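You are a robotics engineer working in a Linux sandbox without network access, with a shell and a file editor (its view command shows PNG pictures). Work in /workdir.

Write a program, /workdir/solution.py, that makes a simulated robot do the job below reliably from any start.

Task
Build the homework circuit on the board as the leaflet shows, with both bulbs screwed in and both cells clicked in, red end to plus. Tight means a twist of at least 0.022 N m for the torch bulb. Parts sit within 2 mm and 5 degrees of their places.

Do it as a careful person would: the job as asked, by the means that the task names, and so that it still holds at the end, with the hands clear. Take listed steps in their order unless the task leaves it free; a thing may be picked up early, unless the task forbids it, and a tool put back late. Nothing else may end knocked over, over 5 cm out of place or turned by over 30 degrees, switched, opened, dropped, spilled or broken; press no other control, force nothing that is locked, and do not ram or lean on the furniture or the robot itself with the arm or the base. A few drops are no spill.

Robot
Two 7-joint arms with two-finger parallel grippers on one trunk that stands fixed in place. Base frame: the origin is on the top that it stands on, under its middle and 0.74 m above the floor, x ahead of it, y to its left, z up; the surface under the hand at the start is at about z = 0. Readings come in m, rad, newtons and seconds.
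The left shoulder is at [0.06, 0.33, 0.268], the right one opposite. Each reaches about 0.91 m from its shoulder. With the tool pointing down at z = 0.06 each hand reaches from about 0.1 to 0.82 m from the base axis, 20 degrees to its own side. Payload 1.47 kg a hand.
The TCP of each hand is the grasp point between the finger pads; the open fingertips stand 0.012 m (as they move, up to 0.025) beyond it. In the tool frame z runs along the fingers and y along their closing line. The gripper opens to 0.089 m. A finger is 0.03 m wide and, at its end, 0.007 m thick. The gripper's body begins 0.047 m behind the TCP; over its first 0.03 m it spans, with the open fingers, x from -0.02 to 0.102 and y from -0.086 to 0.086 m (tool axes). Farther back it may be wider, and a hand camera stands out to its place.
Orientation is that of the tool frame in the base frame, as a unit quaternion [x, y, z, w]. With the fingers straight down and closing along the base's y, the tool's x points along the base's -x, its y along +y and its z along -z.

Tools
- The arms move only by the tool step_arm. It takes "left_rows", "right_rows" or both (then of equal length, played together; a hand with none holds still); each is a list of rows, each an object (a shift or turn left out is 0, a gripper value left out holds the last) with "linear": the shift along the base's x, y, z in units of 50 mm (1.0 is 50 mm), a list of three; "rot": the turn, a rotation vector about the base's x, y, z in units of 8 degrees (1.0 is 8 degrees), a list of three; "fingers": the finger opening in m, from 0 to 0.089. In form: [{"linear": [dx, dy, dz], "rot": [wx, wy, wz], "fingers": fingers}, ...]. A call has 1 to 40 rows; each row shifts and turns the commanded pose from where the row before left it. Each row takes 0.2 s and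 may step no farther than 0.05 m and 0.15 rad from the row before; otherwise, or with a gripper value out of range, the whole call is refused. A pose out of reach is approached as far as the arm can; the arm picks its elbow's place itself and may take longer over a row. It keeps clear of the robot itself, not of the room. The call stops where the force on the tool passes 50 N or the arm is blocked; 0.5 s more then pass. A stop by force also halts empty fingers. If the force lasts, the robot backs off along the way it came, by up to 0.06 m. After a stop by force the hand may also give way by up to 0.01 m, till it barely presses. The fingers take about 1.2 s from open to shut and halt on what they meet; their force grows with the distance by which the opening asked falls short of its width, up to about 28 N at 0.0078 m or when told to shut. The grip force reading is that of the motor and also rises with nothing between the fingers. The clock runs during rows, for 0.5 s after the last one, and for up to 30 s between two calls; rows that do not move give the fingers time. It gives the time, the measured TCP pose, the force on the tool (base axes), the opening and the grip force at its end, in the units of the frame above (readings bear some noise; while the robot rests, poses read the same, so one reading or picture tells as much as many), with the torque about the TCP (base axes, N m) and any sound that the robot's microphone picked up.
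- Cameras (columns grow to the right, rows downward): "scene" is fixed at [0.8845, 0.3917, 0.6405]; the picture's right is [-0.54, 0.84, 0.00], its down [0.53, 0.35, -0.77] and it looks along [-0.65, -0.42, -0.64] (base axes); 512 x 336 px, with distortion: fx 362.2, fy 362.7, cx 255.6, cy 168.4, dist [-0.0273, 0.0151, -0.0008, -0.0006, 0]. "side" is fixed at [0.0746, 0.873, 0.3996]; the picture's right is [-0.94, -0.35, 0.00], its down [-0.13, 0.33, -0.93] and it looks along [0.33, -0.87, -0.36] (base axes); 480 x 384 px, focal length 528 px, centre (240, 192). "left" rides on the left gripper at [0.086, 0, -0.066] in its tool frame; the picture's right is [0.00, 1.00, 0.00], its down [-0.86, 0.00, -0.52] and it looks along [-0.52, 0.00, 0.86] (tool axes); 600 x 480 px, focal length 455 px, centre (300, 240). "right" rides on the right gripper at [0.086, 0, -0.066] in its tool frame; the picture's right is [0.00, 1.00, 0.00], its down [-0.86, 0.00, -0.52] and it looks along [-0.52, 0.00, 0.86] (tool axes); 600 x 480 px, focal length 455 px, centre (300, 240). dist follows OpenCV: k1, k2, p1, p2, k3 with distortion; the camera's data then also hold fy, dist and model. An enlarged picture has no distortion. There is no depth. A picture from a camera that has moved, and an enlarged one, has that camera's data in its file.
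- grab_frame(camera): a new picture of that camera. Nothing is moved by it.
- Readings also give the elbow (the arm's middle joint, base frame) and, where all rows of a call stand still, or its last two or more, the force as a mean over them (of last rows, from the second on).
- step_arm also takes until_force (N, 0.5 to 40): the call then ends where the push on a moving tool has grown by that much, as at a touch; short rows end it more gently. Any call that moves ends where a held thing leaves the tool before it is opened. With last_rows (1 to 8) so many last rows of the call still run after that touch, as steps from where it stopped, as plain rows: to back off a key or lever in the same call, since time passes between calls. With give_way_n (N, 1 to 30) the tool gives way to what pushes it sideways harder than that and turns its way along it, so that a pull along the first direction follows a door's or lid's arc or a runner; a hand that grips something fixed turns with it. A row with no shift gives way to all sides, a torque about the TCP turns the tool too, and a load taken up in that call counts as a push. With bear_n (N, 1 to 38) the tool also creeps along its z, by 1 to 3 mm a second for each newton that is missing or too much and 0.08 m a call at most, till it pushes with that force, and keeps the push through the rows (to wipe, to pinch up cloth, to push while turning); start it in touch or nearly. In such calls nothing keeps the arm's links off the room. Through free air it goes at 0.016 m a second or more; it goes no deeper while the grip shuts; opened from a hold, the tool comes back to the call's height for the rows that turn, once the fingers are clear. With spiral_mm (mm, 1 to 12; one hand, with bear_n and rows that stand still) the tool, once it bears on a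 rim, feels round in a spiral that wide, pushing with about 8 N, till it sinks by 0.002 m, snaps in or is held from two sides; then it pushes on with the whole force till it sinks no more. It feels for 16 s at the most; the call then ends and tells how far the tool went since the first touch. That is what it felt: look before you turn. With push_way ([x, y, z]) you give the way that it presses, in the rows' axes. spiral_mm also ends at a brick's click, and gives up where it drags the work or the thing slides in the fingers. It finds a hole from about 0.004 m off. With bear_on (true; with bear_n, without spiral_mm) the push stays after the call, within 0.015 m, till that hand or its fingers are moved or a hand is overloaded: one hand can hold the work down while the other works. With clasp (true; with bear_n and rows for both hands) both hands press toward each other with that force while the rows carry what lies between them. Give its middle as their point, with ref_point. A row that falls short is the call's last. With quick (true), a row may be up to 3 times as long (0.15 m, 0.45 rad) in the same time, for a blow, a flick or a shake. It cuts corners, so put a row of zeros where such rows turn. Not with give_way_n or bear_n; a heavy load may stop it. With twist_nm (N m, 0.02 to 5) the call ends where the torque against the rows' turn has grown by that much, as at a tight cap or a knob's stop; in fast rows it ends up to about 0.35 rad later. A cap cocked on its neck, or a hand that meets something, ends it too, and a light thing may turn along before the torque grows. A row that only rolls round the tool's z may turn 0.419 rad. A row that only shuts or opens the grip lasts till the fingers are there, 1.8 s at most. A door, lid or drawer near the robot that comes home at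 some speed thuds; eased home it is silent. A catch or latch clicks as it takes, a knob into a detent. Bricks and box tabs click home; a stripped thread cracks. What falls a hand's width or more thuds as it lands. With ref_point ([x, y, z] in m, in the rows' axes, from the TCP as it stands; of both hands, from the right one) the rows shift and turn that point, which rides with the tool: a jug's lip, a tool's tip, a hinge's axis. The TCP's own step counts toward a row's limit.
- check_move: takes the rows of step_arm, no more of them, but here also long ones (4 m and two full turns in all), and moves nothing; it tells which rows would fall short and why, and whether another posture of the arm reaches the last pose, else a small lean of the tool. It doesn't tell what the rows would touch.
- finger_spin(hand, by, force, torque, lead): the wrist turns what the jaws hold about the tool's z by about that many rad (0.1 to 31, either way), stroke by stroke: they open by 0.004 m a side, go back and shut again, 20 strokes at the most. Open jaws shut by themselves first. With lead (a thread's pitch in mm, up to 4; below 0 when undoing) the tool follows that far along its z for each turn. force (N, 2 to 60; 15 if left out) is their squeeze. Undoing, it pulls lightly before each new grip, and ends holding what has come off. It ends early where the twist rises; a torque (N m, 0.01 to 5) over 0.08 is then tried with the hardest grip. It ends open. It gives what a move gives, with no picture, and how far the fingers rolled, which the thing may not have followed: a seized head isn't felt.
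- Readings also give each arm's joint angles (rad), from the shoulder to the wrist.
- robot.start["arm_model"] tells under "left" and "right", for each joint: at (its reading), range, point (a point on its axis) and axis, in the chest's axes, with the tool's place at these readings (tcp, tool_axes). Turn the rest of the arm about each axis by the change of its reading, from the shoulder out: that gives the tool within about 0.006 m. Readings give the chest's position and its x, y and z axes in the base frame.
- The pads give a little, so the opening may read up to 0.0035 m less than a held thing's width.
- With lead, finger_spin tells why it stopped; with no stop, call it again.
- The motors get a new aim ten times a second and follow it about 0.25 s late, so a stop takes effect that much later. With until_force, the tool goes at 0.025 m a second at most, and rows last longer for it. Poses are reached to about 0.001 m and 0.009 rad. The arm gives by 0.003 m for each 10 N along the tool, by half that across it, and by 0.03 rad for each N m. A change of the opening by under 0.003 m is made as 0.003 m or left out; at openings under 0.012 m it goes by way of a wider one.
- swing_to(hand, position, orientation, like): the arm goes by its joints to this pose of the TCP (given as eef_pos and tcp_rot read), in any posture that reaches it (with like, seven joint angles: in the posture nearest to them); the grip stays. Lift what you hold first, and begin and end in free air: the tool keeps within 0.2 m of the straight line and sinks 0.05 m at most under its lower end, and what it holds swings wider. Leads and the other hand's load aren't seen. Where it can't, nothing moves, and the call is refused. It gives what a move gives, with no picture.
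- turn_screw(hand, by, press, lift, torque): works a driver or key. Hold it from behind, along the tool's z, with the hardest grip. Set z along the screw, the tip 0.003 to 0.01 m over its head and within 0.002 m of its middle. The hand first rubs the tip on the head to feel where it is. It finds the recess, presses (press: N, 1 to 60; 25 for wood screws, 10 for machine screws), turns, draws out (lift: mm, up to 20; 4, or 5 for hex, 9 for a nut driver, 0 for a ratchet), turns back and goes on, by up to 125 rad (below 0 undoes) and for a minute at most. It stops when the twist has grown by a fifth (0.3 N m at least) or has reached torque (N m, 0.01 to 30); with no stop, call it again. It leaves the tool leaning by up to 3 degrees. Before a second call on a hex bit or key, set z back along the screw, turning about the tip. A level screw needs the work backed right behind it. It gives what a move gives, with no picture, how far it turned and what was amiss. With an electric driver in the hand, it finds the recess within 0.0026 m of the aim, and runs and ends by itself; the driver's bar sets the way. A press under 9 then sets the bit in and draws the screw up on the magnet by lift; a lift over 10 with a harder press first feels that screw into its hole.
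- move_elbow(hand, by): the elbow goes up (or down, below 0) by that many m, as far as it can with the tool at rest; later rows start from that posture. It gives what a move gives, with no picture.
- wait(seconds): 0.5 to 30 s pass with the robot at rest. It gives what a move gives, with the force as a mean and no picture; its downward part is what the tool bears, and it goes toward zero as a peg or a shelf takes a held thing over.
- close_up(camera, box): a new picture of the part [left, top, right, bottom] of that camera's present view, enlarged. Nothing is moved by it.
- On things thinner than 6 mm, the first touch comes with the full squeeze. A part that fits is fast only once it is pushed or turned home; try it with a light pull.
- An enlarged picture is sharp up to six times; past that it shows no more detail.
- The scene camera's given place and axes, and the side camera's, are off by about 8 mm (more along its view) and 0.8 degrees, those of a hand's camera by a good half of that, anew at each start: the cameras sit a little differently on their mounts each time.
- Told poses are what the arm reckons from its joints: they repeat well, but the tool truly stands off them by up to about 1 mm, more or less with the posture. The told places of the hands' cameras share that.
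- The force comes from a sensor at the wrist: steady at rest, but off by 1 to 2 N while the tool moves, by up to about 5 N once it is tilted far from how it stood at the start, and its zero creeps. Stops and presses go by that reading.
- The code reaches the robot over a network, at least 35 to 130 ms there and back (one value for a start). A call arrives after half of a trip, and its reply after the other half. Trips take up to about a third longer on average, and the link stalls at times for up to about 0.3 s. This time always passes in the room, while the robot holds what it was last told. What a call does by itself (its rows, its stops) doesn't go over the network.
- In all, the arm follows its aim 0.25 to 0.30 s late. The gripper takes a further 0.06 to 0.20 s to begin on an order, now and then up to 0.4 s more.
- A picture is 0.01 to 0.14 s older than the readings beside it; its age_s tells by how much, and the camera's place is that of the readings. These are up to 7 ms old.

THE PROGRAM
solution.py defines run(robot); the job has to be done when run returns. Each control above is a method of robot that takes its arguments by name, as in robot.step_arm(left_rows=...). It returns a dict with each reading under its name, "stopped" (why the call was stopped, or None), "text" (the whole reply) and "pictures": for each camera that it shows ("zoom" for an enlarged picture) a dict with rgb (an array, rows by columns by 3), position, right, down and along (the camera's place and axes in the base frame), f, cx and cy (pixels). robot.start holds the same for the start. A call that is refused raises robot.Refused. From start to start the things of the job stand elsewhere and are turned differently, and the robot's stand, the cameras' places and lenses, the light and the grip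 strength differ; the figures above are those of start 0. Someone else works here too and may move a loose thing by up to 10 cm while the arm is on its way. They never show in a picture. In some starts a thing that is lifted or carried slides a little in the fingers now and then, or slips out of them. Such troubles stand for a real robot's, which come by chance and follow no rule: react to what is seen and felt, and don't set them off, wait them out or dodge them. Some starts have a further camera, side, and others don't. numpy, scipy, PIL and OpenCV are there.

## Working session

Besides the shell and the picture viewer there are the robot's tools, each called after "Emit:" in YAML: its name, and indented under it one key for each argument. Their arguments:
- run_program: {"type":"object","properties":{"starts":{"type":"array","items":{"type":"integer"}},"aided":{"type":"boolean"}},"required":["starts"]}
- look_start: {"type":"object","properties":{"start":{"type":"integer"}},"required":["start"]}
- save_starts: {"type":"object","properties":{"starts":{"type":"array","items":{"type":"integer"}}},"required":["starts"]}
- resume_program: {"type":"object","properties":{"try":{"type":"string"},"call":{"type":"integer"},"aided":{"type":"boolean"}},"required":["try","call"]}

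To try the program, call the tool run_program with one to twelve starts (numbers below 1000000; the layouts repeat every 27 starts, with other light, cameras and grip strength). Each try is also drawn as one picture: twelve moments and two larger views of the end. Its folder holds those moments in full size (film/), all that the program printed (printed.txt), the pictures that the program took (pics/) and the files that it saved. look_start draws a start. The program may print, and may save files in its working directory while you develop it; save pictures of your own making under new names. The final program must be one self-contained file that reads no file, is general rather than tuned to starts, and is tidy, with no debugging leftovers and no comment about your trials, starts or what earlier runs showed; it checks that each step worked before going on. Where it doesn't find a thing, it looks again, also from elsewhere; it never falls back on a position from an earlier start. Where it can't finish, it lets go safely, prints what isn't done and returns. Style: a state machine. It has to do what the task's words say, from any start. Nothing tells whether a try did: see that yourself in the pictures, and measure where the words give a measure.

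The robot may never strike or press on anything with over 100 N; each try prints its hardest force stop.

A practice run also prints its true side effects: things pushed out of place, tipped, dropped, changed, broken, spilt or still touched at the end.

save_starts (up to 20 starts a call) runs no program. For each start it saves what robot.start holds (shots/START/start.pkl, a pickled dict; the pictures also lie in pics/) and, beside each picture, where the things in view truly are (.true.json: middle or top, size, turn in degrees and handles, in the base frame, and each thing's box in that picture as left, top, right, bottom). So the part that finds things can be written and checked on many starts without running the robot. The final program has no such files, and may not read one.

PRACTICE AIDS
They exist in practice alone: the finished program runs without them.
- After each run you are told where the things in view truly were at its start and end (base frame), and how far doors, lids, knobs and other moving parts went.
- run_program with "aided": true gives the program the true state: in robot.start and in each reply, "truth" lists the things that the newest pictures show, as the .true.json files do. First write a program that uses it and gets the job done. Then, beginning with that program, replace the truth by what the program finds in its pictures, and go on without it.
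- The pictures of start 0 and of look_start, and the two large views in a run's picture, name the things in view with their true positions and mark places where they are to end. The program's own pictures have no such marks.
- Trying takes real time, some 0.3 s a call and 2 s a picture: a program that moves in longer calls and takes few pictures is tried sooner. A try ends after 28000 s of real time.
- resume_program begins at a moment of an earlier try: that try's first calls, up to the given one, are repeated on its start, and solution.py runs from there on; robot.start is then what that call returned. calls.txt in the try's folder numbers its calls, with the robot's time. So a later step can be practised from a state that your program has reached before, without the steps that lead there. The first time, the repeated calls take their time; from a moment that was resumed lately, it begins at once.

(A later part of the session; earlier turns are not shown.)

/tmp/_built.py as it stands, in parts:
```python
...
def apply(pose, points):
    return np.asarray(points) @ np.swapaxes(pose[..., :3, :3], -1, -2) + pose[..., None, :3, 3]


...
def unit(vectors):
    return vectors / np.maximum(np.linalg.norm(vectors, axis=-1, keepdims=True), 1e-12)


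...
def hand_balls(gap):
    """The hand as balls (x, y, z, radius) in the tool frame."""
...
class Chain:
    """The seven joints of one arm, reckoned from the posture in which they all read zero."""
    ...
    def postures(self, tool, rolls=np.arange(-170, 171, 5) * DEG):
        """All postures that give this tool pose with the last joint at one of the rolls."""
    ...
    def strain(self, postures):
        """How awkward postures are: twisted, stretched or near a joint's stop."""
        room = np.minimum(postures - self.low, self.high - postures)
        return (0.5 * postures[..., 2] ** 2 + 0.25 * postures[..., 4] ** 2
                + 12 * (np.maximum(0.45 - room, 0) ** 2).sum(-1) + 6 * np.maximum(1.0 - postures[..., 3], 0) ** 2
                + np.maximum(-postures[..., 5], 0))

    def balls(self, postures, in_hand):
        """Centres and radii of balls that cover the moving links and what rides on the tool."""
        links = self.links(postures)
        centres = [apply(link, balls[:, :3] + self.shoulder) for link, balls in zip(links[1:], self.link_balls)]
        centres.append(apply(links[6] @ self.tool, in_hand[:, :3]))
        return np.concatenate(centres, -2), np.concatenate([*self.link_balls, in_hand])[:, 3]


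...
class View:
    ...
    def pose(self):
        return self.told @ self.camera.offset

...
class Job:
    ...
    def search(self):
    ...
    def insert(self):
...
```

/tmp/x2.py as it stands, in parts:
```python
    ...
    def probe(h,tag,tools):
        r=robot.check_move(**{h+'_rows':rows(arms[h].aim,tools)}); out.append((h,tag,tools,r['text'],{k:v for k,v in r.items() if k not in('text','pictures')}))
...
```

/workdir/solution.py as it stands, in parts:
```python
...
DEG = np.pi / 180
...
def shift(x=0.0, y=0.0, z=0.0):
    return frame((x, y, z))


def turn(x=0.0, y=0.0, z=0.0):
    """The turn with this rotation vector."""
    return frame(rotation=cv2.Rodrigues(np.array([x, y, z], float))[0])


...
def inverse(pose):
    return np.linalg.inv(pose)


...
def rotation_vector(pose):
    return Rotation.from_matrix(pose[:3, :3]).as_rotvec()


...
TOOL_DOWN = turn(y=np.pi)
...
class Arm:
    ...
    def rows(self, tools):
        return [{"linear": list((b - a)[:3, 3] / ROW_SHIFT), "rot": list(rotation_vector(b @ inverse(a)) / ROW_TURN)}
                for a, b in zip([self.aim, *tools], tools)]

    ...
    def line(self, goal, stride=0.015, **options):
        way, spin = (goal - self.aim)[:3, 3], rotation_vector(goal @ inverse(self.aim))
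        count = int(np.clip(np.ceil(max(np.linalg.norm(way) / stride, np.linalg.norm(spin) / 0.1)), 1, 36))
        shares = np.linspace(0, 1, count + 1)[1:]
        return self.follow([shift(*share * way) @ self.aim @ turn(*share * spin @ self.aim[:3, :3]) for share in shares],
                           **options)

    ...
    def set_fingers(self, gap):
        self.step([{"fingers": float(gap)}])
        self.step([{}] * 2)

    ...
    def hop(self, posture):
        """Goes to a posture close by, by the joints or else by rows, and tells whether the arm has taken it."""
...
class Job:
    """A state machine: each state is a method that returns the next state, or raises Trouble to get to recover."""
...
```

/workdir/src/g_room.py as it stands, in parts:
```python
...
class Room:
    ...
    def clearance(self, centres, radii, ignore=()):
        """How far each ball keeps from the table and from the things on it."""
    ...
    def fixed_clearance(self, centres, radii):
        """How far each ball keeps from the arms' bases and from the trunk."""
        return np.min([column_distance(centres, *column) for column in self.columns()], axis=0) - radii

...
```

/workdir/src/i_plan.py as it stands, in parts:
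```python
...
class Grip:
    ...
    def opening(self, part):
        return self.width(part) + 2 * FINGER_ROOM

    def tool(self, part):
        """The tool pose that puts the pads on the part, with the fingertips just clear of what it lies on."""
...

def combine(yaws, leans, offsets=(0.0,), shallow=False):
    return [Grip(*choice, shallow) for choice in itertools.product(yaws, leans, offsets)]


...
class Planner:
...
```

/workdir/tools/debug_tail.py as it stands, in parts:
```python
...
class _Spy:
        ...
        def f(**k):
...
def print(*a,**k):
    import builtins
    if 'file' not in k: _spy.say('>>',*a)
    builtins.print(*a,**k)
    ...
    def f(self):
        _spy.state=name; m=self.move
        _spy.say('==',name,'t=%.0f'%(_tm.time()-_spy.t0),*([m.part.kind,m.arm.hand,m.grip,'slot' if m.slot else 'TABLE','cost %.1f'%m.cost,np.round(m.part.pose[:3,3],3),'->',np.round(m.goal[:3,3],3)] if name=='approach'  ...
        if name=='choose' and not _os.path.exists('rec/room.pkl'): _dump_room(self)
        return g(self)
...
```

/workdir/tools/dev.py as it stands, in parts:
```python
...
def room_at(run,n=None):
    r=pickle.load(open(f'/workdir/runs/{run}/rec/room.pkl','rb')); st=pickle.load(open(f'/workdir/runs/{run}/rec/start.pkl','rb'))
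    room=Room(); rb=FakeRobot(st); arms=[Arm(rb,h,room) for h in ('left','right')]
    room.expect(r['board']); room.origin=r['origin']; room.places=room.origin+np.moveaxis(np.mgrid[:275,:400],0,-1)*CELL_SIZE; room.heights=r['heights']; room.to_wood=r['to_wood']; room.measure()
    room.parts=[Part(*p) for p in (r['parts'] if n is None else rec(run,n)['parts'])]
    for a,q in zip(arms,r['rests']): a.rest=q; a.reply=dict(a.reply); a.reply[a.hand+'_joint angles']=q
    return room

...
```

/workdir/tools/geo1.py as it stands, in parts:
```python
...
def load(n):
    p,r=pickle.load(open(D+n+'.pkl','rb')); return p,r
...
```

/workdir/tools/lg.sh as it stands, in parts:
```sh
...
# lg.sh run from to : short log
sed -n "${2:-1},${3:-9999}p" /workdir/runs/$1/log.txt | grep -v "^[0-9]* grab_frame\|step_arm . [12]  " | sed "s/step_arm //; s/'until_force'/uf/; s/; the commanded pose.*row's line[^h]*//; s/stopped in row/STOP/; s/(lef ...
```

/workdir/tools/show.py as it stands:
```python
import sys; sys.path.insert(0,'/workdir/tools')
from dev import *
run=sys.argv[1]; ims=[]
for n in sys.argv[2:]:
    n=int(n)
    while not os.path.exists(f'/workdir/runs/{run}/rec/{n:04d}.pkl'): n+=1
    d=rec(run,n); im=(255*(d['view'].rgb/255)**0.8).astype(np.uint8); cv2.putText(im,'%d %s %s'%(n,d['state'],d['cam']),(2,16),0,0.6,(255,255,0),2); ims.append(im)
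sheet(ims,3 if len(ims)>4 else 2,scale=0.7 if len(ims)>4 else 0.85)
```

Emit:
run_program:
  starts: [28,29,31,32,37,40,41,42]
  aided: true

```text
start 28: the program ran to its end; ended at 480 s after 240 calls; force stops 0; side effects: none; picture: runs/023_start28/film.png
truly, at the start (base frame, m): blue link middle [0.285, 0.689, 0.008], turned 175.0 degrees; blue link middle [0.327, 0.753, 0.008], turned 59.0 degrees; blue link middle [0.286, 0.634, 0.008], turned 173.0 degrees; blue link middle [0.365, 0.632, 0.008], turned 166.0 degrees; blue link middle [0.144, 0.572, 0.008], turned -48.0 degrees; red switch block middle [0.185, 0.447, 0.014], turned -115.0 degrees; green resistor block middle [0.252, 0.589, 0.011], turned 15.0 degrees; yellow bulb holder middle [0.157, 0.347, 0.013], turned 81.0 degrees; yellow bulb holder middle [0.244, 0.055, 0.013], turned 110.0 degrees; torch bulb middle [0.086, 0.135, 0.007], turned -134.0 degrees; red-tipped cell middle [0.324, 0.021, 0.007], turned -106.0 degrees; torch bulb middle [0.228, 0.117, 0.007], turned -109.0 degrees; red-tipped cell middle [0.251, 0.214, 0.007], turned 111.0 degrees; bulb and cell rack middle [0.395, 0.177, 0.007], turned -90.0 degrees; white plug middle [0.559, 0.01, 0.005], turned 0.0 degrees; green plug middle [0.627, 0.004, 0.005], turned 0.0 degrees
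truly, at the end (base frame, m): blue link middle [0.285, 0.689, 0.008], turned 175.0 degrees; blue link middle [0.327, 0.753, 0.008], turned 59.0 degrees; blue link middle [0.286, 0.634, 0.008], turned 173.0 degrees; blue link middle [0.365, 0.632, 0.008], turned 166.0 degrees; blue link middle [0.144, 0.572, 0.008], turned -48.0 degrees; red switch block middle [0.385, 0.349, 0.026], turned 90.0 degrees; green resistor block middle [0.28, 0.385, 0.023], turned 0.0 degrees; yellow bulb holder middle [0.157, 0.347, 0.013], turned 81.0 degrees; yellow bulb holder middle [0.315, 0.42, 0.025], turned -90.0 degrees; torch bulb middle [0.086, 0.135, 0.007], turned -134.0 degrees; red-tipped cell middle [0.324, 0.021, 0.007], turned -106.0 degrees; torch bulb middle [0.228, 0.117, 0.007], turned -109.0 degrees; red-tipped cell middle [0.251, 0.214, 0.007], turned 111.0 degrees; orange seal ring middle [0.228, 0.82, 0.004], turned -90.0 degrees; steel barrel middle [0.245, 0.915, 0.045], turned -90.0 degrees; rubber buffer middle [0.3, 0.825, 0.007], turned -90.0 degrees
approach: swing_to was refused: it found no way there; nothing moved
approach: swing_to was refused: it found no way there; nothing moved
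approach: swing_to was refused: it found no way there; nothing moved
approach: swing_to was refused: it found no way there; nothing moved
approach: swing_to was refused: it found no way there; nothing moved
approach: swing_to was refused: it found no way there; nothing moved
approach: swing_to was refused: it found no way there; nothing moved
approach: swing_to was refused: it found no way there; nothing moved
approach: swing_to was refused: it found no way there; nothing moved
approach: swing_to was refused: it found no way there; nothing moved
approach: swing_to was refused: it found no way there; nothing moved
approach: swing_to was refused: it found no way there; nothing moved
approach: swing_to was refused: it found no way there; nothing moved
approach: swing_to was refused: it found no way there; nothing moved
not done: the holder at (-0.070, 0.000) on the board
not done: the link at (0.035, 0.105) on the board
not done: the link at (0.000, 0.070) on the board
not done: the link at (-0.035, 0.035) on the board
not done: the link at (0.000, -0.070) on the board
not done: the link at (0.035, -0.105) on the board
not done: the cell at (0.070, 0.000) on the board
not done: the cell at (0.070, 0.070) on the board
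not done: the bulb at (0.000, 0.000) on the board
not done: the bulb at (-0.070, 0.000) on the board
real 594 s, 226 calls, 44 pictures

start 29: the program ran to its end; ended at 1115 s after 629 calls; force stops 0; side effects: none; picture: runs/023_start29/film.png
truly, at the start (base frame, m): blue link middle [0.11, 0.207, 0.008], turned 60.0 degrees; blue link middle [0.453, 0.194, 0.008], turned 77.0 degrees; blue link middle [0.146, 0.031, 0.008], turned 177.0 degrees; blue link middle [0.017, 0.223, 0.008], turned 95.0 degrees; blue link middle [0.209, 0.213, 0.008], turned -171.0 degrees; red switch block middle [0.557, -0.281, 0.014], turned 85.0 degrees; green resistor block middle [0.387, 0.232, 0.011], turned 112.0 degrees; yellow bulb holder middle [0.26, -0.346, 0.013], turned -160.0 degrees; yellow bulb holder middle [0.154, -0.253, 0.013], turned -44.0 degrees; torch bulb middle [0.461, 0.087, 0.007], turned -39.0 degrees; red-tipped cell middle [0.308, -0.187, 0.007], turned 90.0 degrees; torch bulb middle [0.296, -0.246, 0.007], turned -96.0 degrees; red-tipped cell middle [0.173, -0.142, 0.007], turned 151.0 degrees; wooden push knob middle [0.365, 0.425, 0.017], turned -90.0 degrees; white piston middle [0.34, 0.515, 0.066], turned -90.0 degrees; circuit leaflet middle [0.601, -0.023, 0.133], turned -88.0 degrees
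truly, at the end (base frame, m): blue link middle [0.315, -0.05, 0.02], turned -90.0 degrees; blue link middle [0.35, 0.125, 0.02], turned 0.0 degrees; blue link middle [0.315, 0.09, 0.02], turned -90.0 degrees; blue link middle [0.35, -0.085, 0.02], turned 180.0 degrees; blue link middle [0.28, 0.055, 0.02], turned 179.0 degrees; red switch block middle [0.385, -0.05, 0.026], turned -90.0 degrees; green resistor block middle [0.28, -0.015, 0.023], turned 0.0 degrees; yellow bulb holder middle [0.315, 0.02, 0.025], turned 91.0 degrees; yellow bulb holder middle [0.245, 0.02, 0.025], turned -91.0 degrees; torch bulb middle [0.315, 0.02, 0.043], turned -28.0 degrees; red-tipped cell middle [0.385, 0.02, 0.023], turned -90.0 degrees; torch bulb middle [0.245, 0.02, 0.043], turned 150.0 degrees; red-tipped cell middle [0.385, 0.09, 0.023], turned -90.0 degrees; steel barrel middle [0.245, 0.515, 0.045], turned -90.0 degrees; red crossbar middle [0.212, 0.87, 0.007], turned -90.0 degrees
the switch is not where it was
real 1236 s, 628 calls, 118 pictures

start 31: the program ran to its end; ended at 1666 s after 1040 calls; force stops 0; side effects: none; picture: runs/023_start31/film.png
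truly, at the start (base frame, m): blue link middle [0.195, 0.096, 0.008], turned 9.0 degrees; blue link middle [0.389, 0.133, 0.008], turned 19.0 degrees; blue link middle [0.362, 0.257, 0.008], turned 63.0 degrees; blue link middle [0.283, 0.237, 0.008], turned -106.0 degrees; blue link middle [0.169, -0.027, 0.008], turned 69.0 degrees; red switch block middle [0.175, -0.236, 0.014], turned -160.0 degrees; green resistor block middle [0.306, 0.112, 0.011], turned -47.0 degrees; yellow bulb holder middle [0.439, -0.369, 0.013], turned 170.0 degrees; yellow bulb holder middle [0.153, -0.145, 0.013], turned 7.0 degrees; torch bulb middle [0.311, -0.259, 0.007], turned -120.0 degrees; red-tipped cell middle [0.574, -0.36, 0.007], turned 169.0 degrees; torch bulb middle [0.338, -0.35, 0.012], turned 79.0 degrees; red-tipped cell middle [0.239, -0.386, 0.007], turned 146.0 degrees; bulb and cell rack middle [0.336, -0.347, 0.007], turned -83.0 degrees; circuit leaflet middle [0.589, -0.074, 0.133], turned -81.0 degrees; white plug middle [0.559, -0.49, 0.005], turned 0.0 degrees
truly, at the end (base frame, m): blue link middle [0.315, -0.15, 0.02], turned 90.0 degrees; blue link middle [0.35, -0.185, 0.02], turned 180.0 degrees; blue link middle [0.35, 0.025, 0.02], turned -179.0 degrees; blue link middle [0.315, -0.01, 0.02], turned -90.0 degrees; blue link middle [0.28, -0.045, 0.02], turned -180.0 degrees; red switch block middle [0.385, -0.15, 0.026], turned -90.0 degrees; green resistor block middle [0.28, -0.115, 0.023], turned 180.0 degrees; yellow bulb holder middle [0.245, -0.08, 0.025], turned 90.0 degrees; yellow bulb holder middle [0.315, -0.08, 0.025], turned -90.0 degrees; torch bulb middle [0.289, -0.076, 0.019], turned -71.0 degrees; red-tipped cell middle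 [0.385, -0.08, 0.023], turned -89.0 degrees; torch bulb middle [0.315, -0.08, 0.043], turned -8.0 degrees; red-tipped cell middle [0.385, -0.01, 0.023], turned -90.0 degrees; red crossbar middle [0.212, 0.77, 0.007], turned -90.0 degrees; pillar block middle [0.325, 0.722, 0.013], turned 0.0 degrees; white filling horn middle [0.311, 0.807, 0.013], turned -90.0 degrees
carry: the right arm did not get to where it was sent: stopped (right hand): the held thing left the tool; the commanded pose is now the measured one
insert: the bulb did not go into its place
the bulb did not get tight: the jaws are shut, and hold nothing
there is no way yet to fill the bulb at (-0.070, 0.000) on the board
there is no way yet to fill the bulb at (-0.070, 0.000) on the board
there is no way yet to fill the bulb at (-0.070, 0.000) on the board
there is no way yet to fill the bulb at (-0.070, 0.000) on the board
there is no way yet to fill the bulb at (-0.070, 0.000) on the board
there is no way yet to fill the bulb at (-0.070, 0.000) on the board
there is no way yet to fill the bulb at (-0.070, 0.000) on the board
not done: the bulb at (-0.070, 0.000) on the board
real 1922 s, 1040 calls, 258 pictures

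start 32: the program ran to its end; ended at 1128 s after 606 calls; force stops 0; side effects: none; picture: runs/023_start32/film.png
truly, at the start (base frame, m): blue link middle [0.429, 0.035, 0.008], turned -91.0 degrees; blue link middle [0.1, -0.085, 0.008], turned 84.0 degrees; blue link middle [0.407, 0.222, 0.008], turned -90.0 degrees; blue link middle [0.137, 0.096, 0.008], turned -179.0 degrees; blue link middle [0.167, 0.036, 0.008], turned -18.0 degrees; red switch block middle [0.262, -0.437, 0.014], turned 143.0 degrees; green resistor block middle [0.195, 0.145, 0.011], turned -102.0 degrees; yellow bulb holder middle [0.211, -0.317, 0.013], turned -12.0 degrees; yellow bulb holder middle [0.103, -0.199, 0.013], turned -58.0 degrees; torch bulb middle [0.197, -0.171, 0.007], turned -18.0 degrees; red-tipped cell middle [0.491, -0.4, 0.007], turned -169.0 degrees; torch bulb middle [0.412, -0.397, 0.007], turned -63.0 degrees; red-tipped cell middle [0.152, -0.131, 0.007], turned -50.0 degrees; circuit leaflet middle [0.597, -0.023, 0.133], turned -82.0 degrees; bulb and cell rack middle [0.395, -0.323, 0.007], turned -90.0 degrees; wooden push knob middle [0.365, 0.325, 0.017], turned -90.0 degrees
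truly, at the end (base frame, m): blue link middle [0.35, -0.185, 0.02], turned 0.0 degrees; blue link middle [0.315, -0.15, 0.02], turned -90.0 degrees; blue link middle [0.35, 0.025, 0.02], turned 180.0 degrees; blue link middle [0.315, -0.01, 0.02], turned -90.0 degrees; blue link middle [0.28, -0.045, 0.02], turned 0.0 degrees; red switch block middle [0.385, -0.15, 0.026], turned -91.0 degrees; green resistor block middle [0.28, -0.115, 0.023], turned -1.0 degrees; yellow bulb holder middle [0.245, -0.08, 0.025], turned -90.0 degrees; yellow bulb holder middle [0.315, -0.081, 0.025], turned -89.0 degrees; torch bulb middle [0.315, -0.081, 0.043], turned 55.0 degrees; red-tipped cell middle [0.385, -0.01, 0.023], turned -90.0 degrees; torch bulb middle [0.245, -0.08, 0.043], turned 112.0 degrees; red-tipped cell middle [0.385, -0.08, 0.023], turned -90.0 degrees
carry: there is no clear way for the arm
carry: there is no clear way for the arm
approach: there is no room for the fingers at the cell
real 1324 s, 606 calls, 113 pictures

start 37: the program ran to its end; ended at 1842 s after 1040 calls; force stops 0; side effects: none; picture: runs/023_start37/film.png
truly, at the start (base frame, m): blue link middle [0.411, 0.302, 0.008], turned -164.0 degrees; blue link middle [0.167, -0.048, 0.008], turned 60.0 degrees; blue link middle [0.206, 0.284, 0.008], turned 63.0 degrees; blue link middle [0.474, 0.235, 0.008], turned -116.0 degrees; blue link middle [0.484, 0.38, 0.008], turned 102.0 degrees; red switch block middle [0.229, -0.214, 0.014], turned 8.0 degrees; green resistor block middle [0.312, 0.267, 0.011], turned -124.0 degrees; yellow bulb holder middle [0.138, -0.119, 0.013], turned 41.0 degrees; yellow bulb holder middle [0.294, -0.27, 0.013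], turned -59.0 degrees; torch bulb middle [0.424, 0.024, 0.007], turned -19.0 degrees; red-tipped cell middle [0.308, -0.115, 0.007], turned -64.0 degrees; torch bulb middle [0.395, -0.263, 0.007], turned 106.0 degrees; red-tipped cell middle [0.196, 0.089, 0.007], turned -90.0 degrees; circuit leaflet middle [0.598, -0.027, 0.133], turned -91.0 degrees; wooden push knob middle [0.365, 0.475, 0.017], turned -90.0 degrees; white piston middle [0.34, 0.565, 0.066], turned -90.0 degrees
truly, at the end (base frame, m): blue link middle [0.315, 0.0, 0.02], turned 91.0 degrees; blue link middle [0.315, 0.14, 0.02], turned 90.0 degrees; blue link middle [0.35, -0.035, 0.02], turned 0.0 degrees; blue link middle [0.35, 0.174, 0.02], turned 180.0 degrees; blue link middle [0.28, 0.105, 0.02], turned 180.0 degrees; red switch block middle [0.385, 0.0, 0.026], turned -90.0 degrees; green resistor block middle [0.28, 0.035, 0.023], turned 180.0 degrees; yellow bulb holder middle [0.245, 0.07, 0.025], turned -90.0 degrees; yellow bulb holder middle [0.315, 0.069, 0.025], turned -89.0 degrees; torch bulb middle [0.315, 0.069, 0.043], turned 10.0 degrees; red-tipped cell middle [0.385, 0.07, 0.023], turned -90.0 degrees; torch bulb middle [0.391, -0.262, 0.008], turned 92.0 degrees; red-tipped cell middle [0.385, 0.14, 0.023], turned -90.0 degrees; steel barrel middle [0.245, 0.565, 0.045], turned -90.0 degrees; white piston middle [0.34, 0.565, 0.066], turned -90.0 degrees
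lay_down: the cell did not get down to the table
the fingers did not get hold of the bulb
the fingers did not get hold of the bulb
the fingers did not get hold of the bulb
the fingers did not get hold of the bulb
the fingers did not get hold of the bulb
the fingers did not get hold of the bulb
the fingers did not get hold of the bulb
the fingers did not get hold of the bulb
the fingers did not get hold of the bulb
the fingers did not get hold of the bulb
the fingers did not get hold of the bulb
the fingers did not get hold of the bulb
the fingers did not get hold of the bulb
the fingers did not get hold of the bulb
the fingers did not get hold of the bulb
not done: the bulb at (-0.070, 0.000) on the board
real 1929 s, 1040 calls, 161 pictures

start 40: the program ran to its end; ended at 1031 s after 566 calls; force stops 0; side effects: none; picture: runs/023_start40/film.png
truly, at the start (base frame, m): blue link middle [0.288, 0.217, 0.008], turned 165.0 degrees; blue link middle [0.083, 0.2, 0.008], turned 166.0 degrees; blue link middle [0.33, 0.133, 0.008], turned -64.0 degrees; blue link middle [0.19, -0.137, 0.008], turned 104.0 degrees; blue link middle [0.198, 0.097, 0.008], turned -101.0 degrees; red switch block middle [0.294, -0.373, 0.014], turned -62.0 degrees; green resistor block middle [0.41, 0.259, 0.011], turned 131.0 degrees; yellow bulb holder middle [0.274, -0.299, 0.013], turned 23.0 degrees; yellow bulb holder middle [0.52, -0.337, 0.013], turned 25.0 degrees; torch bulb middle [0.598, -0.354, 0.007], turned -78.0 degrees; red-tipped cell middle [0.109, -0.063, 0.007], turned -98.0 degrees; torch bulb middle [0.205, -0.421, 0.007], turned 62.0 degrees; red-tipped cell middle [0.122, -0.134, 0.007], turned -73.0 degrees; circuit leaflet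 middle [0.599, 0.007, 0.133], turned -91.0 degrees; bulb and cell rack middle [0.395, -0.323, 0.007], turned -90.0 degrees; wooden push knob middle [0.365, 0.325, 0.017], turned -90.0 degrees
truly, at the end (base frame, m): blue link middle [0.35, 0.025, 0.02], turned 0.0 degrees; blue link middle [0.35, -0.185, 0.02], turned 180.0 degrees; blue link middle [0.315, -0.01, 0.02], turned 91.0 degrees; blue link middle [0.315, -0.15, 0.02], turned -90.0 degrees; blue link middle [0.28, -0.045, 0.02], turned -179.0 degrees; red switch block middle [0.385, -0.15, 0.026], turned 90.0 degrees; green resistor block middle [0.28, -0.115, 0.023], turned 0.0 degrees; yellow bulb holder middle [0.315, -0.08, 0.025], turned -90.0 degrees; yellow bulb holder middle [0.245, -0.08, 0.025], turned -91.0 degrees; torch bulb middle [0.315, -0.08, 0.043], turned 8.0 degrees; red-tipped cell middle [0.385, -0.01, 0.023], turned -90.0 degrees; torch bulb middle [0.245, -0.08, 0.043], turned 123.0 degrees; red-tipped cell middle [0.385, -0.08, 0.023], turned -90.0 degrees; red crossbar middle [0.212, 0.77, 0.007], turned -90.0 degrees; pillar block middle [0.325, 0.722, 0.013], turned 0.0 degrees; white filling horn middle [0.311, 0.807, 0.013], turned -90.0 degrees
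real 1156 s, 566 calls, 109 pictures

start 41: the program ran to its end; ended at 517 s after 332 calls; force stops 0; side effects: none; picture: runs/023_start41/film.png
truly, at the start (base frame, m): blue link middle [0.395, 0.861, 0.008], turned -95.0 degrees; blue link middle [0.249, 0.768, 0.008], turned 74.0 degrees; blue link middle [0.141, 0.54, 0.008], turned -164.0 degrees; blue link middle [0.19, 0.723, 0.008], turned 148.0 degrees; blue link middle [0.434, 0.585, 0.008], turned -103.0 degrees; red switch block middle [0.54, 0.31, 0.014], turned 156.0 degrees; green resistor block middle [0.147, 0.813, 0.011], turned -6.0 degrees; yellow bulb holder middle [0.265, 0.168, 0.013], turned -180.0 degrees; yellow bulb holder middle [0.299, 0.323, 0.013], turned 162.0 degrees; torch bulb middle [0.163, 0.457, 0.007], turned -103.0 degrees; red-tipped cell middle [0.187, 0.336, 0.007], turned -166.0 degrees; torch bulb middle [0.434, 0.405, 0.007], turned -78.0 degrees; red-tipped cell middle [0.283, 0.12, 0.007], turned 47.0 degrees; white plug middle [0.559, 0.11, 0.005], turned 0.0 degrees; bulb and cell rack middle [0.395, 0.277, 0.007], turned -90.0 degrees; yellow plug middle [0.525, -0.155, 0.006], turned 0.0 degrees
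truly, at the end (base frame, m): blue link middle [0.35, 0.625, 0.02], turned -180.0 degrees; blue link middle [0.315, 0.59, 0.02], turned -91.0 degrees; blue link middle [0.315, 0.45, 0.02], turned -90.0 degrees; blue link middle [0.28, 0.555, 0.02], turned 0.0 degrees; blue link middle [0.35, 0.415, 0.02], turned 180.0 degrees; red switch block middle [0.385, 0.45, 0.026], turned -90.0 degrees; green resistor block middle [0.28, 0.485, 0.023], turned -180.0 degrees; yellow bulb holder middle [0.315, 0.52, 0.025], turned 90.0 degrees; yellow bulb holder middle [0.245, 0.52, 0.025], turned -90.0 degrees; torch bulb middle [0.163, 0.457, 0.007], turned -103.0 degrees; red-tipped cell middle [0.187, 0.336, 0.007], turned -166.0 degrees; torch bulb middle [0.434, 0.405, 0.007], turned -78.0 degrees; red-tipped cell middle [0.385, 0.52, 0.029], turned -90.0 degrees
press: no hand gets to the cell at (0.070, 0.000) on the board from above
press: no hand gets to the cell at (0.070, 0.000) on the board from above
press: no hand gets to the cell at (0.070, 0.000) on the board from above
press: no hand gets to the cell at (0.070, 0.000) on the board from above
press: no hand gets to the cell at (0.070, 0.000) on the board from above
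press: no hand gets to the cell at (0.070, 0.000) on the board from above
press: no hand gets to the cell at (0.070, 0.000) on the board from above
press: no hand gets to the cell at (0.070, 0.000) on the board from above
press: no hand gets to the cell at (0.070, 0.000) on the board from above
press: no hand gets to the cell at (0.070, 0.000) on the board from above
press: no hand gets to the cell at (0.070, 0.000) on the board from above
press: no hand gets to the cell at (0.070, 0.000) on the board from above
press: no hand gets to the cell at (0.070, 0.000) on the board from above
press: no hand gets to the cell at (0.070, 0.000) on the board from above
not done: the cell at (0.070, 0.000) on the board
not done: the cell at (0.070, 0.070) on the board
not done: the bulb at (0.000, 0.000) on the board
not done: the bulb at (-0.070, 0.000) on the board
real 564 s, 332 calls, 79 pictures

start 42: the program ran to its end; ended at 741 s after 304 calls; force stops 0; side effects: none; picture: runs/023_start42/film.png
truly, at the start (base frame, m): blue link middle [0.35, 0.128, 0.008], turned 155.0 degrees; blue link middle [0.363, 0.199, 0.008], turned -67.0 degrees; blue link middle [0.241, 0.104, 0.008], turned -13.0 degrees; blue link middle [0.159, -0.083, 0.008], turned 133.0 degrees; blue link middle [0.105, 0.154, 0.008], turned -175.0 degrees; red switch block middle [0.169, -0.445, 0.014], turned 134.0 degrees; green resistor block middle [0.1, -0.023, 0.011], turned -167.0 degrees; yellow bulb holder middle [0.092, -0.175, 0.013], turned 14.0 degrees; yellow bulb holder middle [0.342, -0.237, 0.013], turned 1.0 degrees; torch bulb middle [0.387, -0.336, 0.012], turned -34.0 degrees; red-tipped cell middle [0.078, -0.072, 0.007], turned 163.0 degrees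; torch bulb middle [0.2, -0.261, 0.007], turned -144.0 degrees; red-tipped cell middle [0.515, -0.336, 0.007], turned -36.0 degrees; circuit leaflet middle [0.575, -0.029, 0.133], turned -87.0 degrees; bulb and cell rack middle [0.378, -0.332, 0.007], turned -81.0 degrees; white plug middle [0.559, -0.49, 0.005], turned 0.0 degrees
truly, at the end (base frame, m): blue link middle [0.35, 0.128, 0.008], turned 155.0 degrees; blue link middle [0.363, 0.199, 0.008], turned -67.0 degrees; blue link middle [0.241, 0.104, 0.008], turned -13.0 degrees; blue link middle [0.159, -0.083, 0.008], turned 133.0 degrees; blue link middle [0.105, 0.154, 0.008], turned -175.0 degrees; red switch block middle [0.385, -0.15, 0.026], turned -89.0 degrees; green resistor block middle [0.298, -0.081, 0.021], turned 174.0 degrees; yellow bulb holder middle [0.245, -0.08, 0.025], turned -90.0 degrees; yellow bulb holder middle [0.25, -0.265, 0.013], turned 2.0 degrees; torch bulb middle [0.387, -0.336, 0.012], turned -34.0 degrees; red-tipped cell middle [0.078, -0.072, 0.007], turned 163.0 degrees; torch bulb middle [0.155, -0.159, 0.007], turned 70.0 degrees; red-tipped cell middle [0.515, -0.336, 0.007], turned -36.0 degrees
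carry: the left arm did not get to where it was sent: stopped (left hand): the held thing left the tool; the commanded pose is now the measured one
there is no way yet to fill the holder at (0.000, 0.000) on the board
there is no way yet to fill the holder at (0.000, 0.000) on the board
there is no way yet to fill the holder at (0.000, 0.000) on the board
there is no way yet to fill the holder at (0.000, 0.000) on the board
there is no way yet to fill the holder at (0.000, 0.000) on the board
there is no way yet to fill the holder at (0.000, 0.000) on the board
there is no way yet to fill the holder at (0.000, 0.000) on the board
not done: the resistor at (-0.035, -0.035) on the board
not done: the holder at (0.000, 0.000) on the board
not done: the link at (0.035, 0.105) on the board
not done: the link at (0.000, 0.070) on the board
not done: the link at (-0.035, 0.035) on the board
not done: the link at (0.000, -0.070) on the board
not done: the link at (0.035, -0.105) on the board
not done: the cell at (0.070, 0.000) on the board
not done: the cell at (0.070, 0.070) on the board
not done: the bulb at (0.000, 0.000) on the board
not done: the bulb at (-0.070, 0.000) on the board
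real 1243 s, 304 calls, 66 pictures
```

```bash
cd /workdir && grep -n "== approach\|REFUSED\|check_move" runs/023_start28/log.txt | sed "s/Grip(yaw=/G(/; s/, shallow=False//; s/swing_to REFUSED it found no way there; nothing moved/REF/" | cut -c1-330 | sed -n 4,22p;  grep -n "== approach" runs/023_start28/log.txt | sed "s/Grip(yaw=/G(/; s/, shallow=False//" | cut -c1-100 | tail -9
```

```text
160:== approach t=260 holder left G(90, lean=-35, offset=-0.007) TABLE cost 6.1 [0.156 0.346 0.008] -> [0.18  0.64  0.008]
163:185 REF {'position': [0.166, 0.344, 0.085], 'like': [-0.139, -0.49, 0.187, 2.959, -0.004, 1.27, -0.157]} from [-0.539, -0.429, 0.113, 2.595, -0.009, 1.374, -0.101] self [0.001, 0.076]
164:185 check_move left hand would fall 05 m and 0.017 rad; no clear posture reaches the last pose from here; it does with the tool turned by [-0.367, -0.314, 0.209] rad about the base axes)
168:== approach t=291 holder left G(90, lean=-35, offset=-0.007) TABLE cost 10.1 [0.156 0.346 0.008] -> [0.18  0.64  0.008]
171:188 REF {'position': [0.166, 0.344, 0.085], 'like': [-0.139, -0.49, 0.187, 2.959, -0.004, 1.27, -0.157]} from [-0.541, -0.431, 0.112, 2.595, -0.007, 1.374, -0.101] self [0.001, 0.076]
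172:188 check_move left hand would fall 03 m and 0.017 rad; no clear posture reaches the last pose from here; it does with the tool turned by [-0.367, -0.314, 0.209] rad about the base axes)
176:== approach t=315 holder left G(90, lean=-35, offset=-0.007) TABLE cost 14.1 [0.156 0.346 0.008] -> [0.18  0.64  0.008]
179:191 REF {'position': [0.166, 0.344, 0.085], 'like': [-0.139, -0.49, 0.187, 2.959, -0.004, 1.27, -0.157]} from [-0.541, -0.431, 0.112, 2.595, -0.007, 1.374, -0.101] self [0.001, 0.076]
180:191 check_move left hand would fall 03 m and 0.017 rad; no clear posture reaches the last pose from here; it does with the tool turned by [-0.367, -0.314, 0.209] rad about the base axes)
184:== approach t=339 holder left G(90, lean=-35, offset=-0.007) TABLE cost 18.1 [0.156 0.346 0.008] -> [0.18  0.64  0.008]
187:194 REF {'position': [0.166, 0.344, 0.085], 'like': [-0.139, -0.49, 0.187, 2.959, -0.004, 1.27, -0.157]} from [-0.541, -0.431, 0.112, 2.595, -0.007, 1.374, -0.101] self [0.001, 0.076]
188:194 check_move left hand would fall 03 m and 0.017 rad; no clear posture reaches the last pose from here; it does with the tool turned by [-0.367, -0.314, 0.209] rad about the base axes)
192:== approach t=365 holder left G(90, lean=-35, offset=-0.007) TABLE cost 22.1 [0.156 0.346 0.008] -> [0.18  0.64  0.008]
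195:197 REF {'position': [0.166, 0.344, 0.085], 'like': [-0.139, -0.49, 0.187, 2.959, -0.004, 1.27, -0.157]} from [-0.541, -0.431, 0.112, 2.595, -0.007, 1.374, -0.101] self [0.001, 0.076]
196:197 check_move left hand would fall 03 m and 0.017 rad; no clear posture reaches the last pose from here; it does with the tool turned by [-0.367, -0.314, 0.209] rad about the base axes)
200:== approach t=388 holder left G(90, lean=-35, offset=-0.007) TABLE cost 26.1 [0.156 0.346 0.008] -> [0.18  0.64  0.008]
203:200 REF {'position': [0.166, 0.344, 0.085], 'like': [-0.139, -0.49, 0.187, 2.959, -0.004, 1.27, -0.157]} from [-0.541, -0.431, 0.112, 2.595, -0.007, 1.374, -0.101] self [0.001, 0.076]
204:200 check_move left hand would fall 03 m and 0.017 rad; no clear posture reaches the last pose from here; it does with the tool turned by [-0.367, -0.314, 0.209] rad about the base axes)
208:== approach t=412 holder left G(90, lean=-35, offset=-0.007) TABLE cost 30.1 [0.156 0.346 0.008] -> [0.18  0.64  0.008]
200:== approach t=388 holder left G(90, lean=-35, offset=-0.007) TABLE cost 26.1 [0.156 0.346 0.008]
208:== approach t=412 holder left G(90, lean=-35, offset=-0.007) TABLE cost 30.1 [0.156 0.346 0.008]
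216:== approach t=435 holder left G(90, lean=-35, offset=-0.007) TABLE cost 34.1 [0.156 0.346 0.008]
224:== approach t=460 holder left G(90, lean=-35, offset=-0.007) TABLE cost 38.1 [0.156 0.346 0.008]
232:== approach t=484 holder left G(90, lean=-35, offset=-0.007) TABLE cost 42.1 [0.156 0.346 0.008]
240:== approach t=509 holder left G(90, lean=-35, offset=-0.007) TABLE cost 46.1 [0.156 0.346 0.008]
248:== approach t=532 holder left G(90, lean=-35, offset=-0.007) TABLE cost 50.1 [0.156 0.346 0.008]
256:== approach t=556 holder left G(90, lean=-35, offset=-0.007) TABLE cost 54.1 [0.156 0.346 0.008]
264:== approach t=579 holder left G(90, lean=-35, offset=-0.007) TABLE cost 58.1 [0.156 0.346 0.008]
```

```bash
cd /workdir && cat > /tmp/t.py <<'E'
import sys; sys.path.insert(0,'/workdir/tools')
from dev import *
run='023_start28'; room=room_at(run); P=Planner(room)
p=[p for p in room.parts if p.kind=='holder' and p.pose[0,3]<0.2][0]
print([(q.kind,q.pose[:2,3]) for q in room.parts if np.linalg.norm(q.pose[:3,3]-p.pose[:3,3])<0.2],[a.rest for a in room.arms])
for g in combine(range(0,360,15),(0,20,-20,35,-35,50,-50,65,-65),(0,0.007,-0.007)):
    T=g.tool(p); b=hand_balls(g.opening(p)); c=apply(T,b[:,:3]); f=room.fixed_clearance(c,b[:,3]); cl=room.clearance(c,b[:,3],(p,))
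    if f.min()>-0.002 and cl.min()>0 and (g.offset==0 or g.yaw%90==0):
        o=[]
        for a in room.arms:
            Q=a.chain.postures(T)
            if not len(Q): o.append('noIK'); continue
            k=a.clearance(Q,g.opening(p),(p,)); i=k.argmax(); cs,r=a.chain.balls(Q[i:i+1],b)
            o.append('n%d best %.3f strain %.1f room %.3f fixed %.3f'%(len(Q),k[i],a.chain.strain(Q[i]),room.clearance(cs,r,(p,))[0,:21].min(),room.fixed_clearance(cs,r)[0,8:].min()))
        print(g.yaw,g.lean,g.offset,'fixed %.3f ball %d'%(f.min(),f.argmin()),T[:3,2],o)
E
python /tmp/t.py
```

```text
[('holder', array([0.156, 0.346])), ('cell', array([0.251, 0.213])), ('resistor', array([0.279, 0.384])), ('holder', array([0.314, 0.42 ]))] [array([-1.328, -0.307, -0.054,  1.861, -0.017,  1.585,  0.023]), array([-0.278, -0.522, -0.806,  1.852, -0.358,  1.656,  0.351])]
90 -20 -0.007 fixed 0.001 ball 65 [-0.338  0.054 -0.94 ] ['n68 best 0.001 strain 5.5 room 0.071 fixed 0.001', 'n25 best -0.028 strain 0.4 room -0.023 fixed 0.001']
90 -35 -0.007 fixed 0.001 ball 30 [-0.566  0.091 -0.819] ['n110 best 0.001 strain 1.0 room 0.071 fixed 0.001', 'n24 best 0.000 strain 0.1 room 0.002 fixed 0.001']
270 50 0 fixed -0.001 ball 8 [-0.756  0.121 -0.643] ['n103 best -0.001 strain 4.9 room 0.054 fixed -0.001', 'n20 best -0.001 strain 2.7 room 0.036 fixed -0.001']
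270 50 0.007 fixed 0.006 ball 8 [-0.756  0.121 -0.643] ['n103 best 0.004 strain 5.0 room 0.044 fixed 0.006', 'n20 best 0.004 strain 8.0 room 0.017 fixed 0.006']
285 50 0 fixed 0.005 ball 67 [-0.762 -0.079 -0.643] ['n104 best 0.004 strain 5.1 room 0.049 fixed 0.005', 'noIK']
300 50 0 fixed 0.003 ball 38 [-0.716 -0.273 -0.643] ['n100 best 0.003 strain 4.5 room 0.071 fixed 0.003', 'noIK']
```

```bash
cd /workdir && python tools/show.py 023_start28 150 20 && ls runs/023_start28/film | head -20
```

```text
00_0s.png
01_21s.png
02_42s.png
03_67s.png
04_90s.png
05_121s.png
06_143s.png
07_179s.png
08_233s.png
09_309s.png
10_392s.png
11_480s.png
```

View /workdir/runs/023_start28/film/10_392s.png

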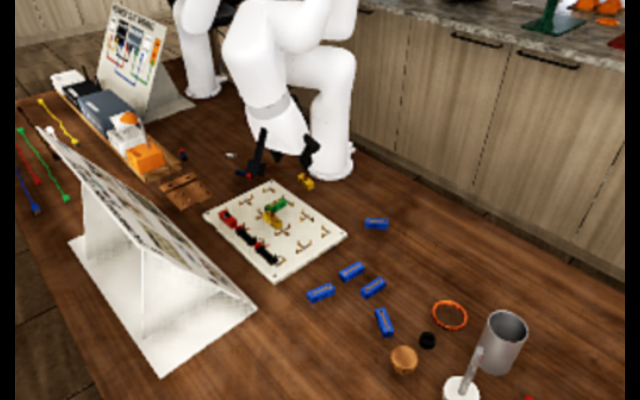

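```bash
cd /workdir && cat src/[a-y]_*.py > solution.py && cat >> solution.py <<'E'


def run(robot):
    import pickle, re
    job = Job(robot); left, right = job.arms
    for arm in job.arms:
        arm.line(shift(z=0.36 - arm.tool[2, 3]) @ arm.aim, stride=0.03)
    left.hop(np.array([-1.328, -0.307, -0.054,  1.861, -0.017,  1.585,  0.023]))
    rng = np.random.default_rng(0); out = []
    for gap in (0.027, 0.059):
      right.set_fingers(gap)
      for k in range(260):
        own = k % 2
        base = (right if own else left).chain.shoulder * (1, 1, 0)
        b = (rng.uniform(-50, 80) if own else rng.uniform(-90, -10)) * DEG
        way = np.array([np.cos(b), np.sin(b), 0])
        for _ in range(50):
            lean = rng.uniform(0, 55) * DEG; d = b + rng.normal() * 0.8
            R = turn(*(lean * np.array([-np.sin(d), np.cos(d), 0]))) @ turn(z=rng.uniform(-np.pi, np.pi)) @ TOOL_DOWN
            S = shift(*(base + way * 0.22 + (0, 0, rng.choice([0.025, 0.025, 0.08])))) @ R
            if len(right.chain.postures(S)) and np.linalg.norm(rotation_vector(S @ inverse(right.aim))) < 2.2: break
        tools = [shift(z=0.1) @ S, S] + [shift(*(-way * 0.005 * i)) @ S for i in range(1, 36)]
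        try: text = robot.check_move(right_rows=right.rows(tools))["text"]
        except robot.Refused as e: text = 'REF ' + str(e)
        out.append((gap, own, tools, text))
    pickle.dump((robot.start, out), open('probe.pkl', 'wb'))
    print(out[0][3]); print(out[1][3]); print(out[2][3])
E
```

```text
(no output)
```

Emit:
run_program:
  starts: [1]
  aided: true

```text
start 1: the program ran to its end; ended at 43 s after 527 calls; force stops 0; side effects: none; picture: runs/024_start1/film.png
truly, at the start (base frame, m): blue link middle [0.285, 0.689, 0.008], turned 175.0 degrees; blue link middle [0.327, 0.753, 0.008], turned 59.0 degrees; blue link middle [0.286, 0.634, 0.008], turned 173.0 degrees; blue link middle [0.365, 0.632, 0.008], turned 166.0 degrees; blue link middle [0.144, 0.572, 0.008], turned -48.0 degrees; red switch block middle [0.185, 0.447, 0.014], turned -115.0 degrees; green resistor block middle [0.252, 0.589, 0.011], turned 15.0 degrees; yellow bulb holder middle [0.157, 0.347, 0.013], turned 81.0 degrees; yellow bulb holder middle [0.244, 0.056, 0.013], turned 110.0 degrees; torch bulb middle [0.086, 0.135, 0.007], turned -133.0 degrees; red-tipped cell middle [0.324, 0.021, 0.007], turned -106.0 degrees; torch bulb middle [0.228, 0.117, 0.007], turned -109.0 degrees; red-tipped cell middle [0.251, 0.214, 0.007], turned 111.0 degrees; bulb and cell rack middle [0.395, 0.177, 0.007], turned -90.0 degrees; white plug middle [0.559, 0.01, 0.005], turned 0.0 degrees; orange seal ring middle [0.228, 0.82, 0.004], turned -90.0 degrees
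truly, at the end (base frame, m): blue link middle [0.285, 0.689, 0.008], turned 175.0 degrees; blue link middle [0.327, 0.753, 0.008], turned 59.0 degrees; blue link middle [0.286, 0.634, 0.008], turned 173.0 degrees; blue link middle [0.365, 0.632, 0.008], turned 166.0 degrees; blue link middle [0.144, 0.572, 0.008], turned -48.0 degrees; red switch block middle [0.185, 0.447, 0.014], turned -115.0 degrees; green resistor block middle [0.252, 0.589, 0.011], turned 15.0 degrees; yellow bulb holder middle [0.157, 0.347, 0.013], turned 81.0 degrees; yellow bulb holder middle [0.244, 0.056, 0.013], turned 110.0 degrees; torch bulb middle [0.086, 0.135, 0.007], turned -133.0 degrees; red-tipped cell middle [0.324, 0.021, 0.007], turned -106.0 degrees; torch bulb middle [0.228, 0.117, 0.007], turned -109.0 degrees; red-tipped cell middle [0.251, 0.214, 0.007], turned 111.0 degrees; bulb and cell rack middle [0.395, 0.177, 0.007], turned -90.0 degrees; white plug middle [0.559, 0.01, 0.005], turned 0.0 degrees; orange seal ring middle [0.228, 0.82, 0.004], turned -90.0 degrees
right hand would fall short: row 25, 26, 27, 28, 29, 30, 31, 32, 33, 34, 35, 36, 37 (row 25: the arm would meet the robot's body; short by 0.005 m and 0.0 rad; no clear posture reaches the last pose from here)
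right hand would fall short: row 17, 18, 19, 20, 21, 22, 23, 24, 25, 26, 27, 28, 29, 30, 31, 32, 33, 34, 35, 36, 37 (row 17: joint 2, 4 at its end (1 is at the shoulder); short by 0.005 m and 0.0 rad; no clear posture reaches the last pose from here)
right hand would fall short: row 22, 23, 24, 25, 26, 27, 28, 29, 30, 31, 32, 33, 34, 35, 36, 37 (row 22: the arm would meet the robot's body; short by 0.007 m and 0.0 rad; no clear posture reaches the last pose from here)
```

```bash
cd /workdir && cat > /tmp/t.py <<'E'
import sys,re; sys.path.insert(0,'/workdir/tools')
from dev import *
st,out=pickle.load(open('runs/024_start1/probe.pkl','rb'))
ch={h:Chain(st,h) for h in('left','right')}
print(Counter((own,re.sub(r'row \d+: ','',re.search(r'\((row \d+: [^;(]*)',t).group(1)) if '(row' in t else t[:30]) for g,own,T,t in out).most_common(10))
D=[]
for g,own,T,t in out:
    m=re.search(r"\(row (\d+): the arm would meet the robot's body; short by ([\d.]+) m and ([\d.]+) rad",t)
    if not m or int(m.group(1))<4 or float(m.group(3))>0.005: continue
    i=int(m.group(1))-1; way=unit((T[-1]-T[1])[:3,3]); P=shift(*(-way*float(m.group(2))))@T[i]
    base=ch['right' if own else 'left'].shoulder
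    b=hand_balls(g); c=apply(P,b[:,:3]); d=np.linalg.norm(c[:,:2]-base[:2],axis=1)-b[:,3]; d[c[:,2]>0.33]=1
    k=d.argmin(); D.append((g,own,P,base,k,d[k],c[k,2]))
pickle.dump(D,open('/tmp/D.pkl','wb'))
def name(k,g):
    b=hand_balls(g)[k]; return {0.0035:'tip',0.0065:'finger',0.012:'link',0.028:'body',0.031:'body',0.035:'body',0.043:'wrist',0.021:'box',0.022:'cam',0.018:'stalk'}[round(b[3],4)]
for own in(0,1):
  for n in 'tip finger link body wrist box cam stalk'.split():
    x=np.array([(d[5],d[6]) for d in D if d[1]==own and name(d[4],d[0])==n])
    if len(x): print(own,n,len(x),np.percentile(x[:,0],[0,10,50,90,100]),'z',np.percentile(x[:,1],[0,50,100]))
x=np.array(sorted((d[6],d[5]) for d in D if name(d[4],d[0]) in('tip','finger'))); print(x.T)
E
python /tmp/t.py
```

```text
[((1, "the arm would meet the robot's body"), 197), ((0, "the arm would meet the robot's body"), 186), ((0, 'the arm would meet the other arm'), 58), ((1, 'joint 2, 7 at its end '), 46), ((1, 'joint 2, 4 at its end '), 14), ((0, 'joint 7 at its end '), 10), ((0, 'joint 2, 7 at its end '), 4), ((1, 'joint 7 at its end '), 2), ((1, 'joint 4, 7 at its end '), 1), ((0, 'joint 1 at its end '), 1)]
0 tip 73 [0.052 0.062 0.076 0.083 0.159] z [0.001 0.03  0.087]
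0 finger 1 [0.076 0.076 0.076 0.076 0.076] z [0.033 0.033 0.033]
0 link 40 [0.06  0.067 0.075 0.086 0.159] z [0.06  0.088 0.151]
0 box 9 [0.06  0.06  0.061 0.07  0.072] z [0.114 0.119 0.122]
0 cam 54 [0.051 0.054 0.06  0.067 0.077] z [0.015 0.134 0.2  ]
1 tip 63 [0.056 0.069 0.08  0.086 0.088] z [0.008 0.033 0.093]
1 finger 1 [0.073 0.073 0.073 0.073 0.073] z [0.086 0.086 0.086]
1 link 50 [0.063 0.071 0.082 0.11  0.112] z [0.067 0.089 0.156]
1 box 4 [0.062 0.063 0.088 0.122 0.128] z [0.117 0.117 0.121]
1 cam 76 [0.053 0.059 0.065 0.081 0.127] z [0.097 0.134 0.199]
[[0.001 0.007 0.008 0.009 0.009 0.015 0.015 0.015 0.016 0.016 0.016 0.017 0.017 0.018 0.018 0.018 0.018 0.018 0.019 0.019 0.019 0.02  0.02  0.02  0.02  0.02  0.021 0.021 0.021 0.021 0.021 0.022
  0.022 0.022 0.022 0.022 0.023 0.023 0.023 0.024 0.024 0.024 0.025 0.025 0.025 0.025 0.025 0.025 0.025 0.025 0.026 0.026 0.026 0.026 0.026 0.027 0.027 0.027 0.027 0.027 0.028 0.028 0.028 0.03
  0.03  0.031 0.031 0.031 0.031 0.033 0.033 0.033 0.033 0.033 0.033 0.033 0.033 0.034 0.034 0.037 0.038 0.04  0.04  0.042 0.056 0.057 0.064 0.064 0.065 0.067 0.071 0.071 0.072 0.073 0.073 0.073
  0.074 0.074 0.074 0.074 0.074 0.075 0.076 0.076 0.076 0.077 0.077 0.077 0.078 0.078 0.078 0.079 0.079 0.079 0.079 0.08  0.08  0.081 0.081 0.081 0.082 0.082 0.082 0.082 0.082 0.082 0.083 0.083
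  0.084 0.084 0.085 0.086 0.086 0.087 0.088 0.089 0.09  0.093]
 [0.056 0.07  0.056 0.069 0.063 0.081 0.074 0.056 0.069 0.074 0.066 0.071 0.07  0.073 0.056 0.059 0.076 0.071 0.08  0.083 0.065 0.073 0.112 0.078 0.083 0.072 0.071 0.07  0.064 0.078 0.069 0.057
  0.052 0.073 0.072 0.06  0.078 0.073 0.062 0.065 0.078 0.073 0.081 0.076 0.07  0.07  0.081 0.08  0.081 0.071 0.08  0.086 0.082 0.069 0.073 0.065 0.063 0.082 0.075 0.08  0.073 0.067 0.08  0.08
  0.081 0.079 0.076 0.079 0.082 0.159 0.076 0.087 0.08  0.082 0.077 0.078 0.084 0.079 0.086 0.087 0.086 0.084 0.082 0.083 0.069 0.068 0.072 0.071 0.071 0.086 0.07  0.077 0.08  0.086 0.079 0.083
  0.088 0.073 0.081 0.086 0.082 0.086 0.083 0.086 0.071 0.075 0.086 0.071 0.077 0.069 0.072 0.076 0.085 0.07  0.082 0.083 0.078 0.085 0.081 0.083 0.086 0.073 0.078 0.083 0.085 0.079 0.079 0.082
  0.083 0.082 0.08  0.086 0.073 0.076 0.083 0.073 0.085 0.076]]
```

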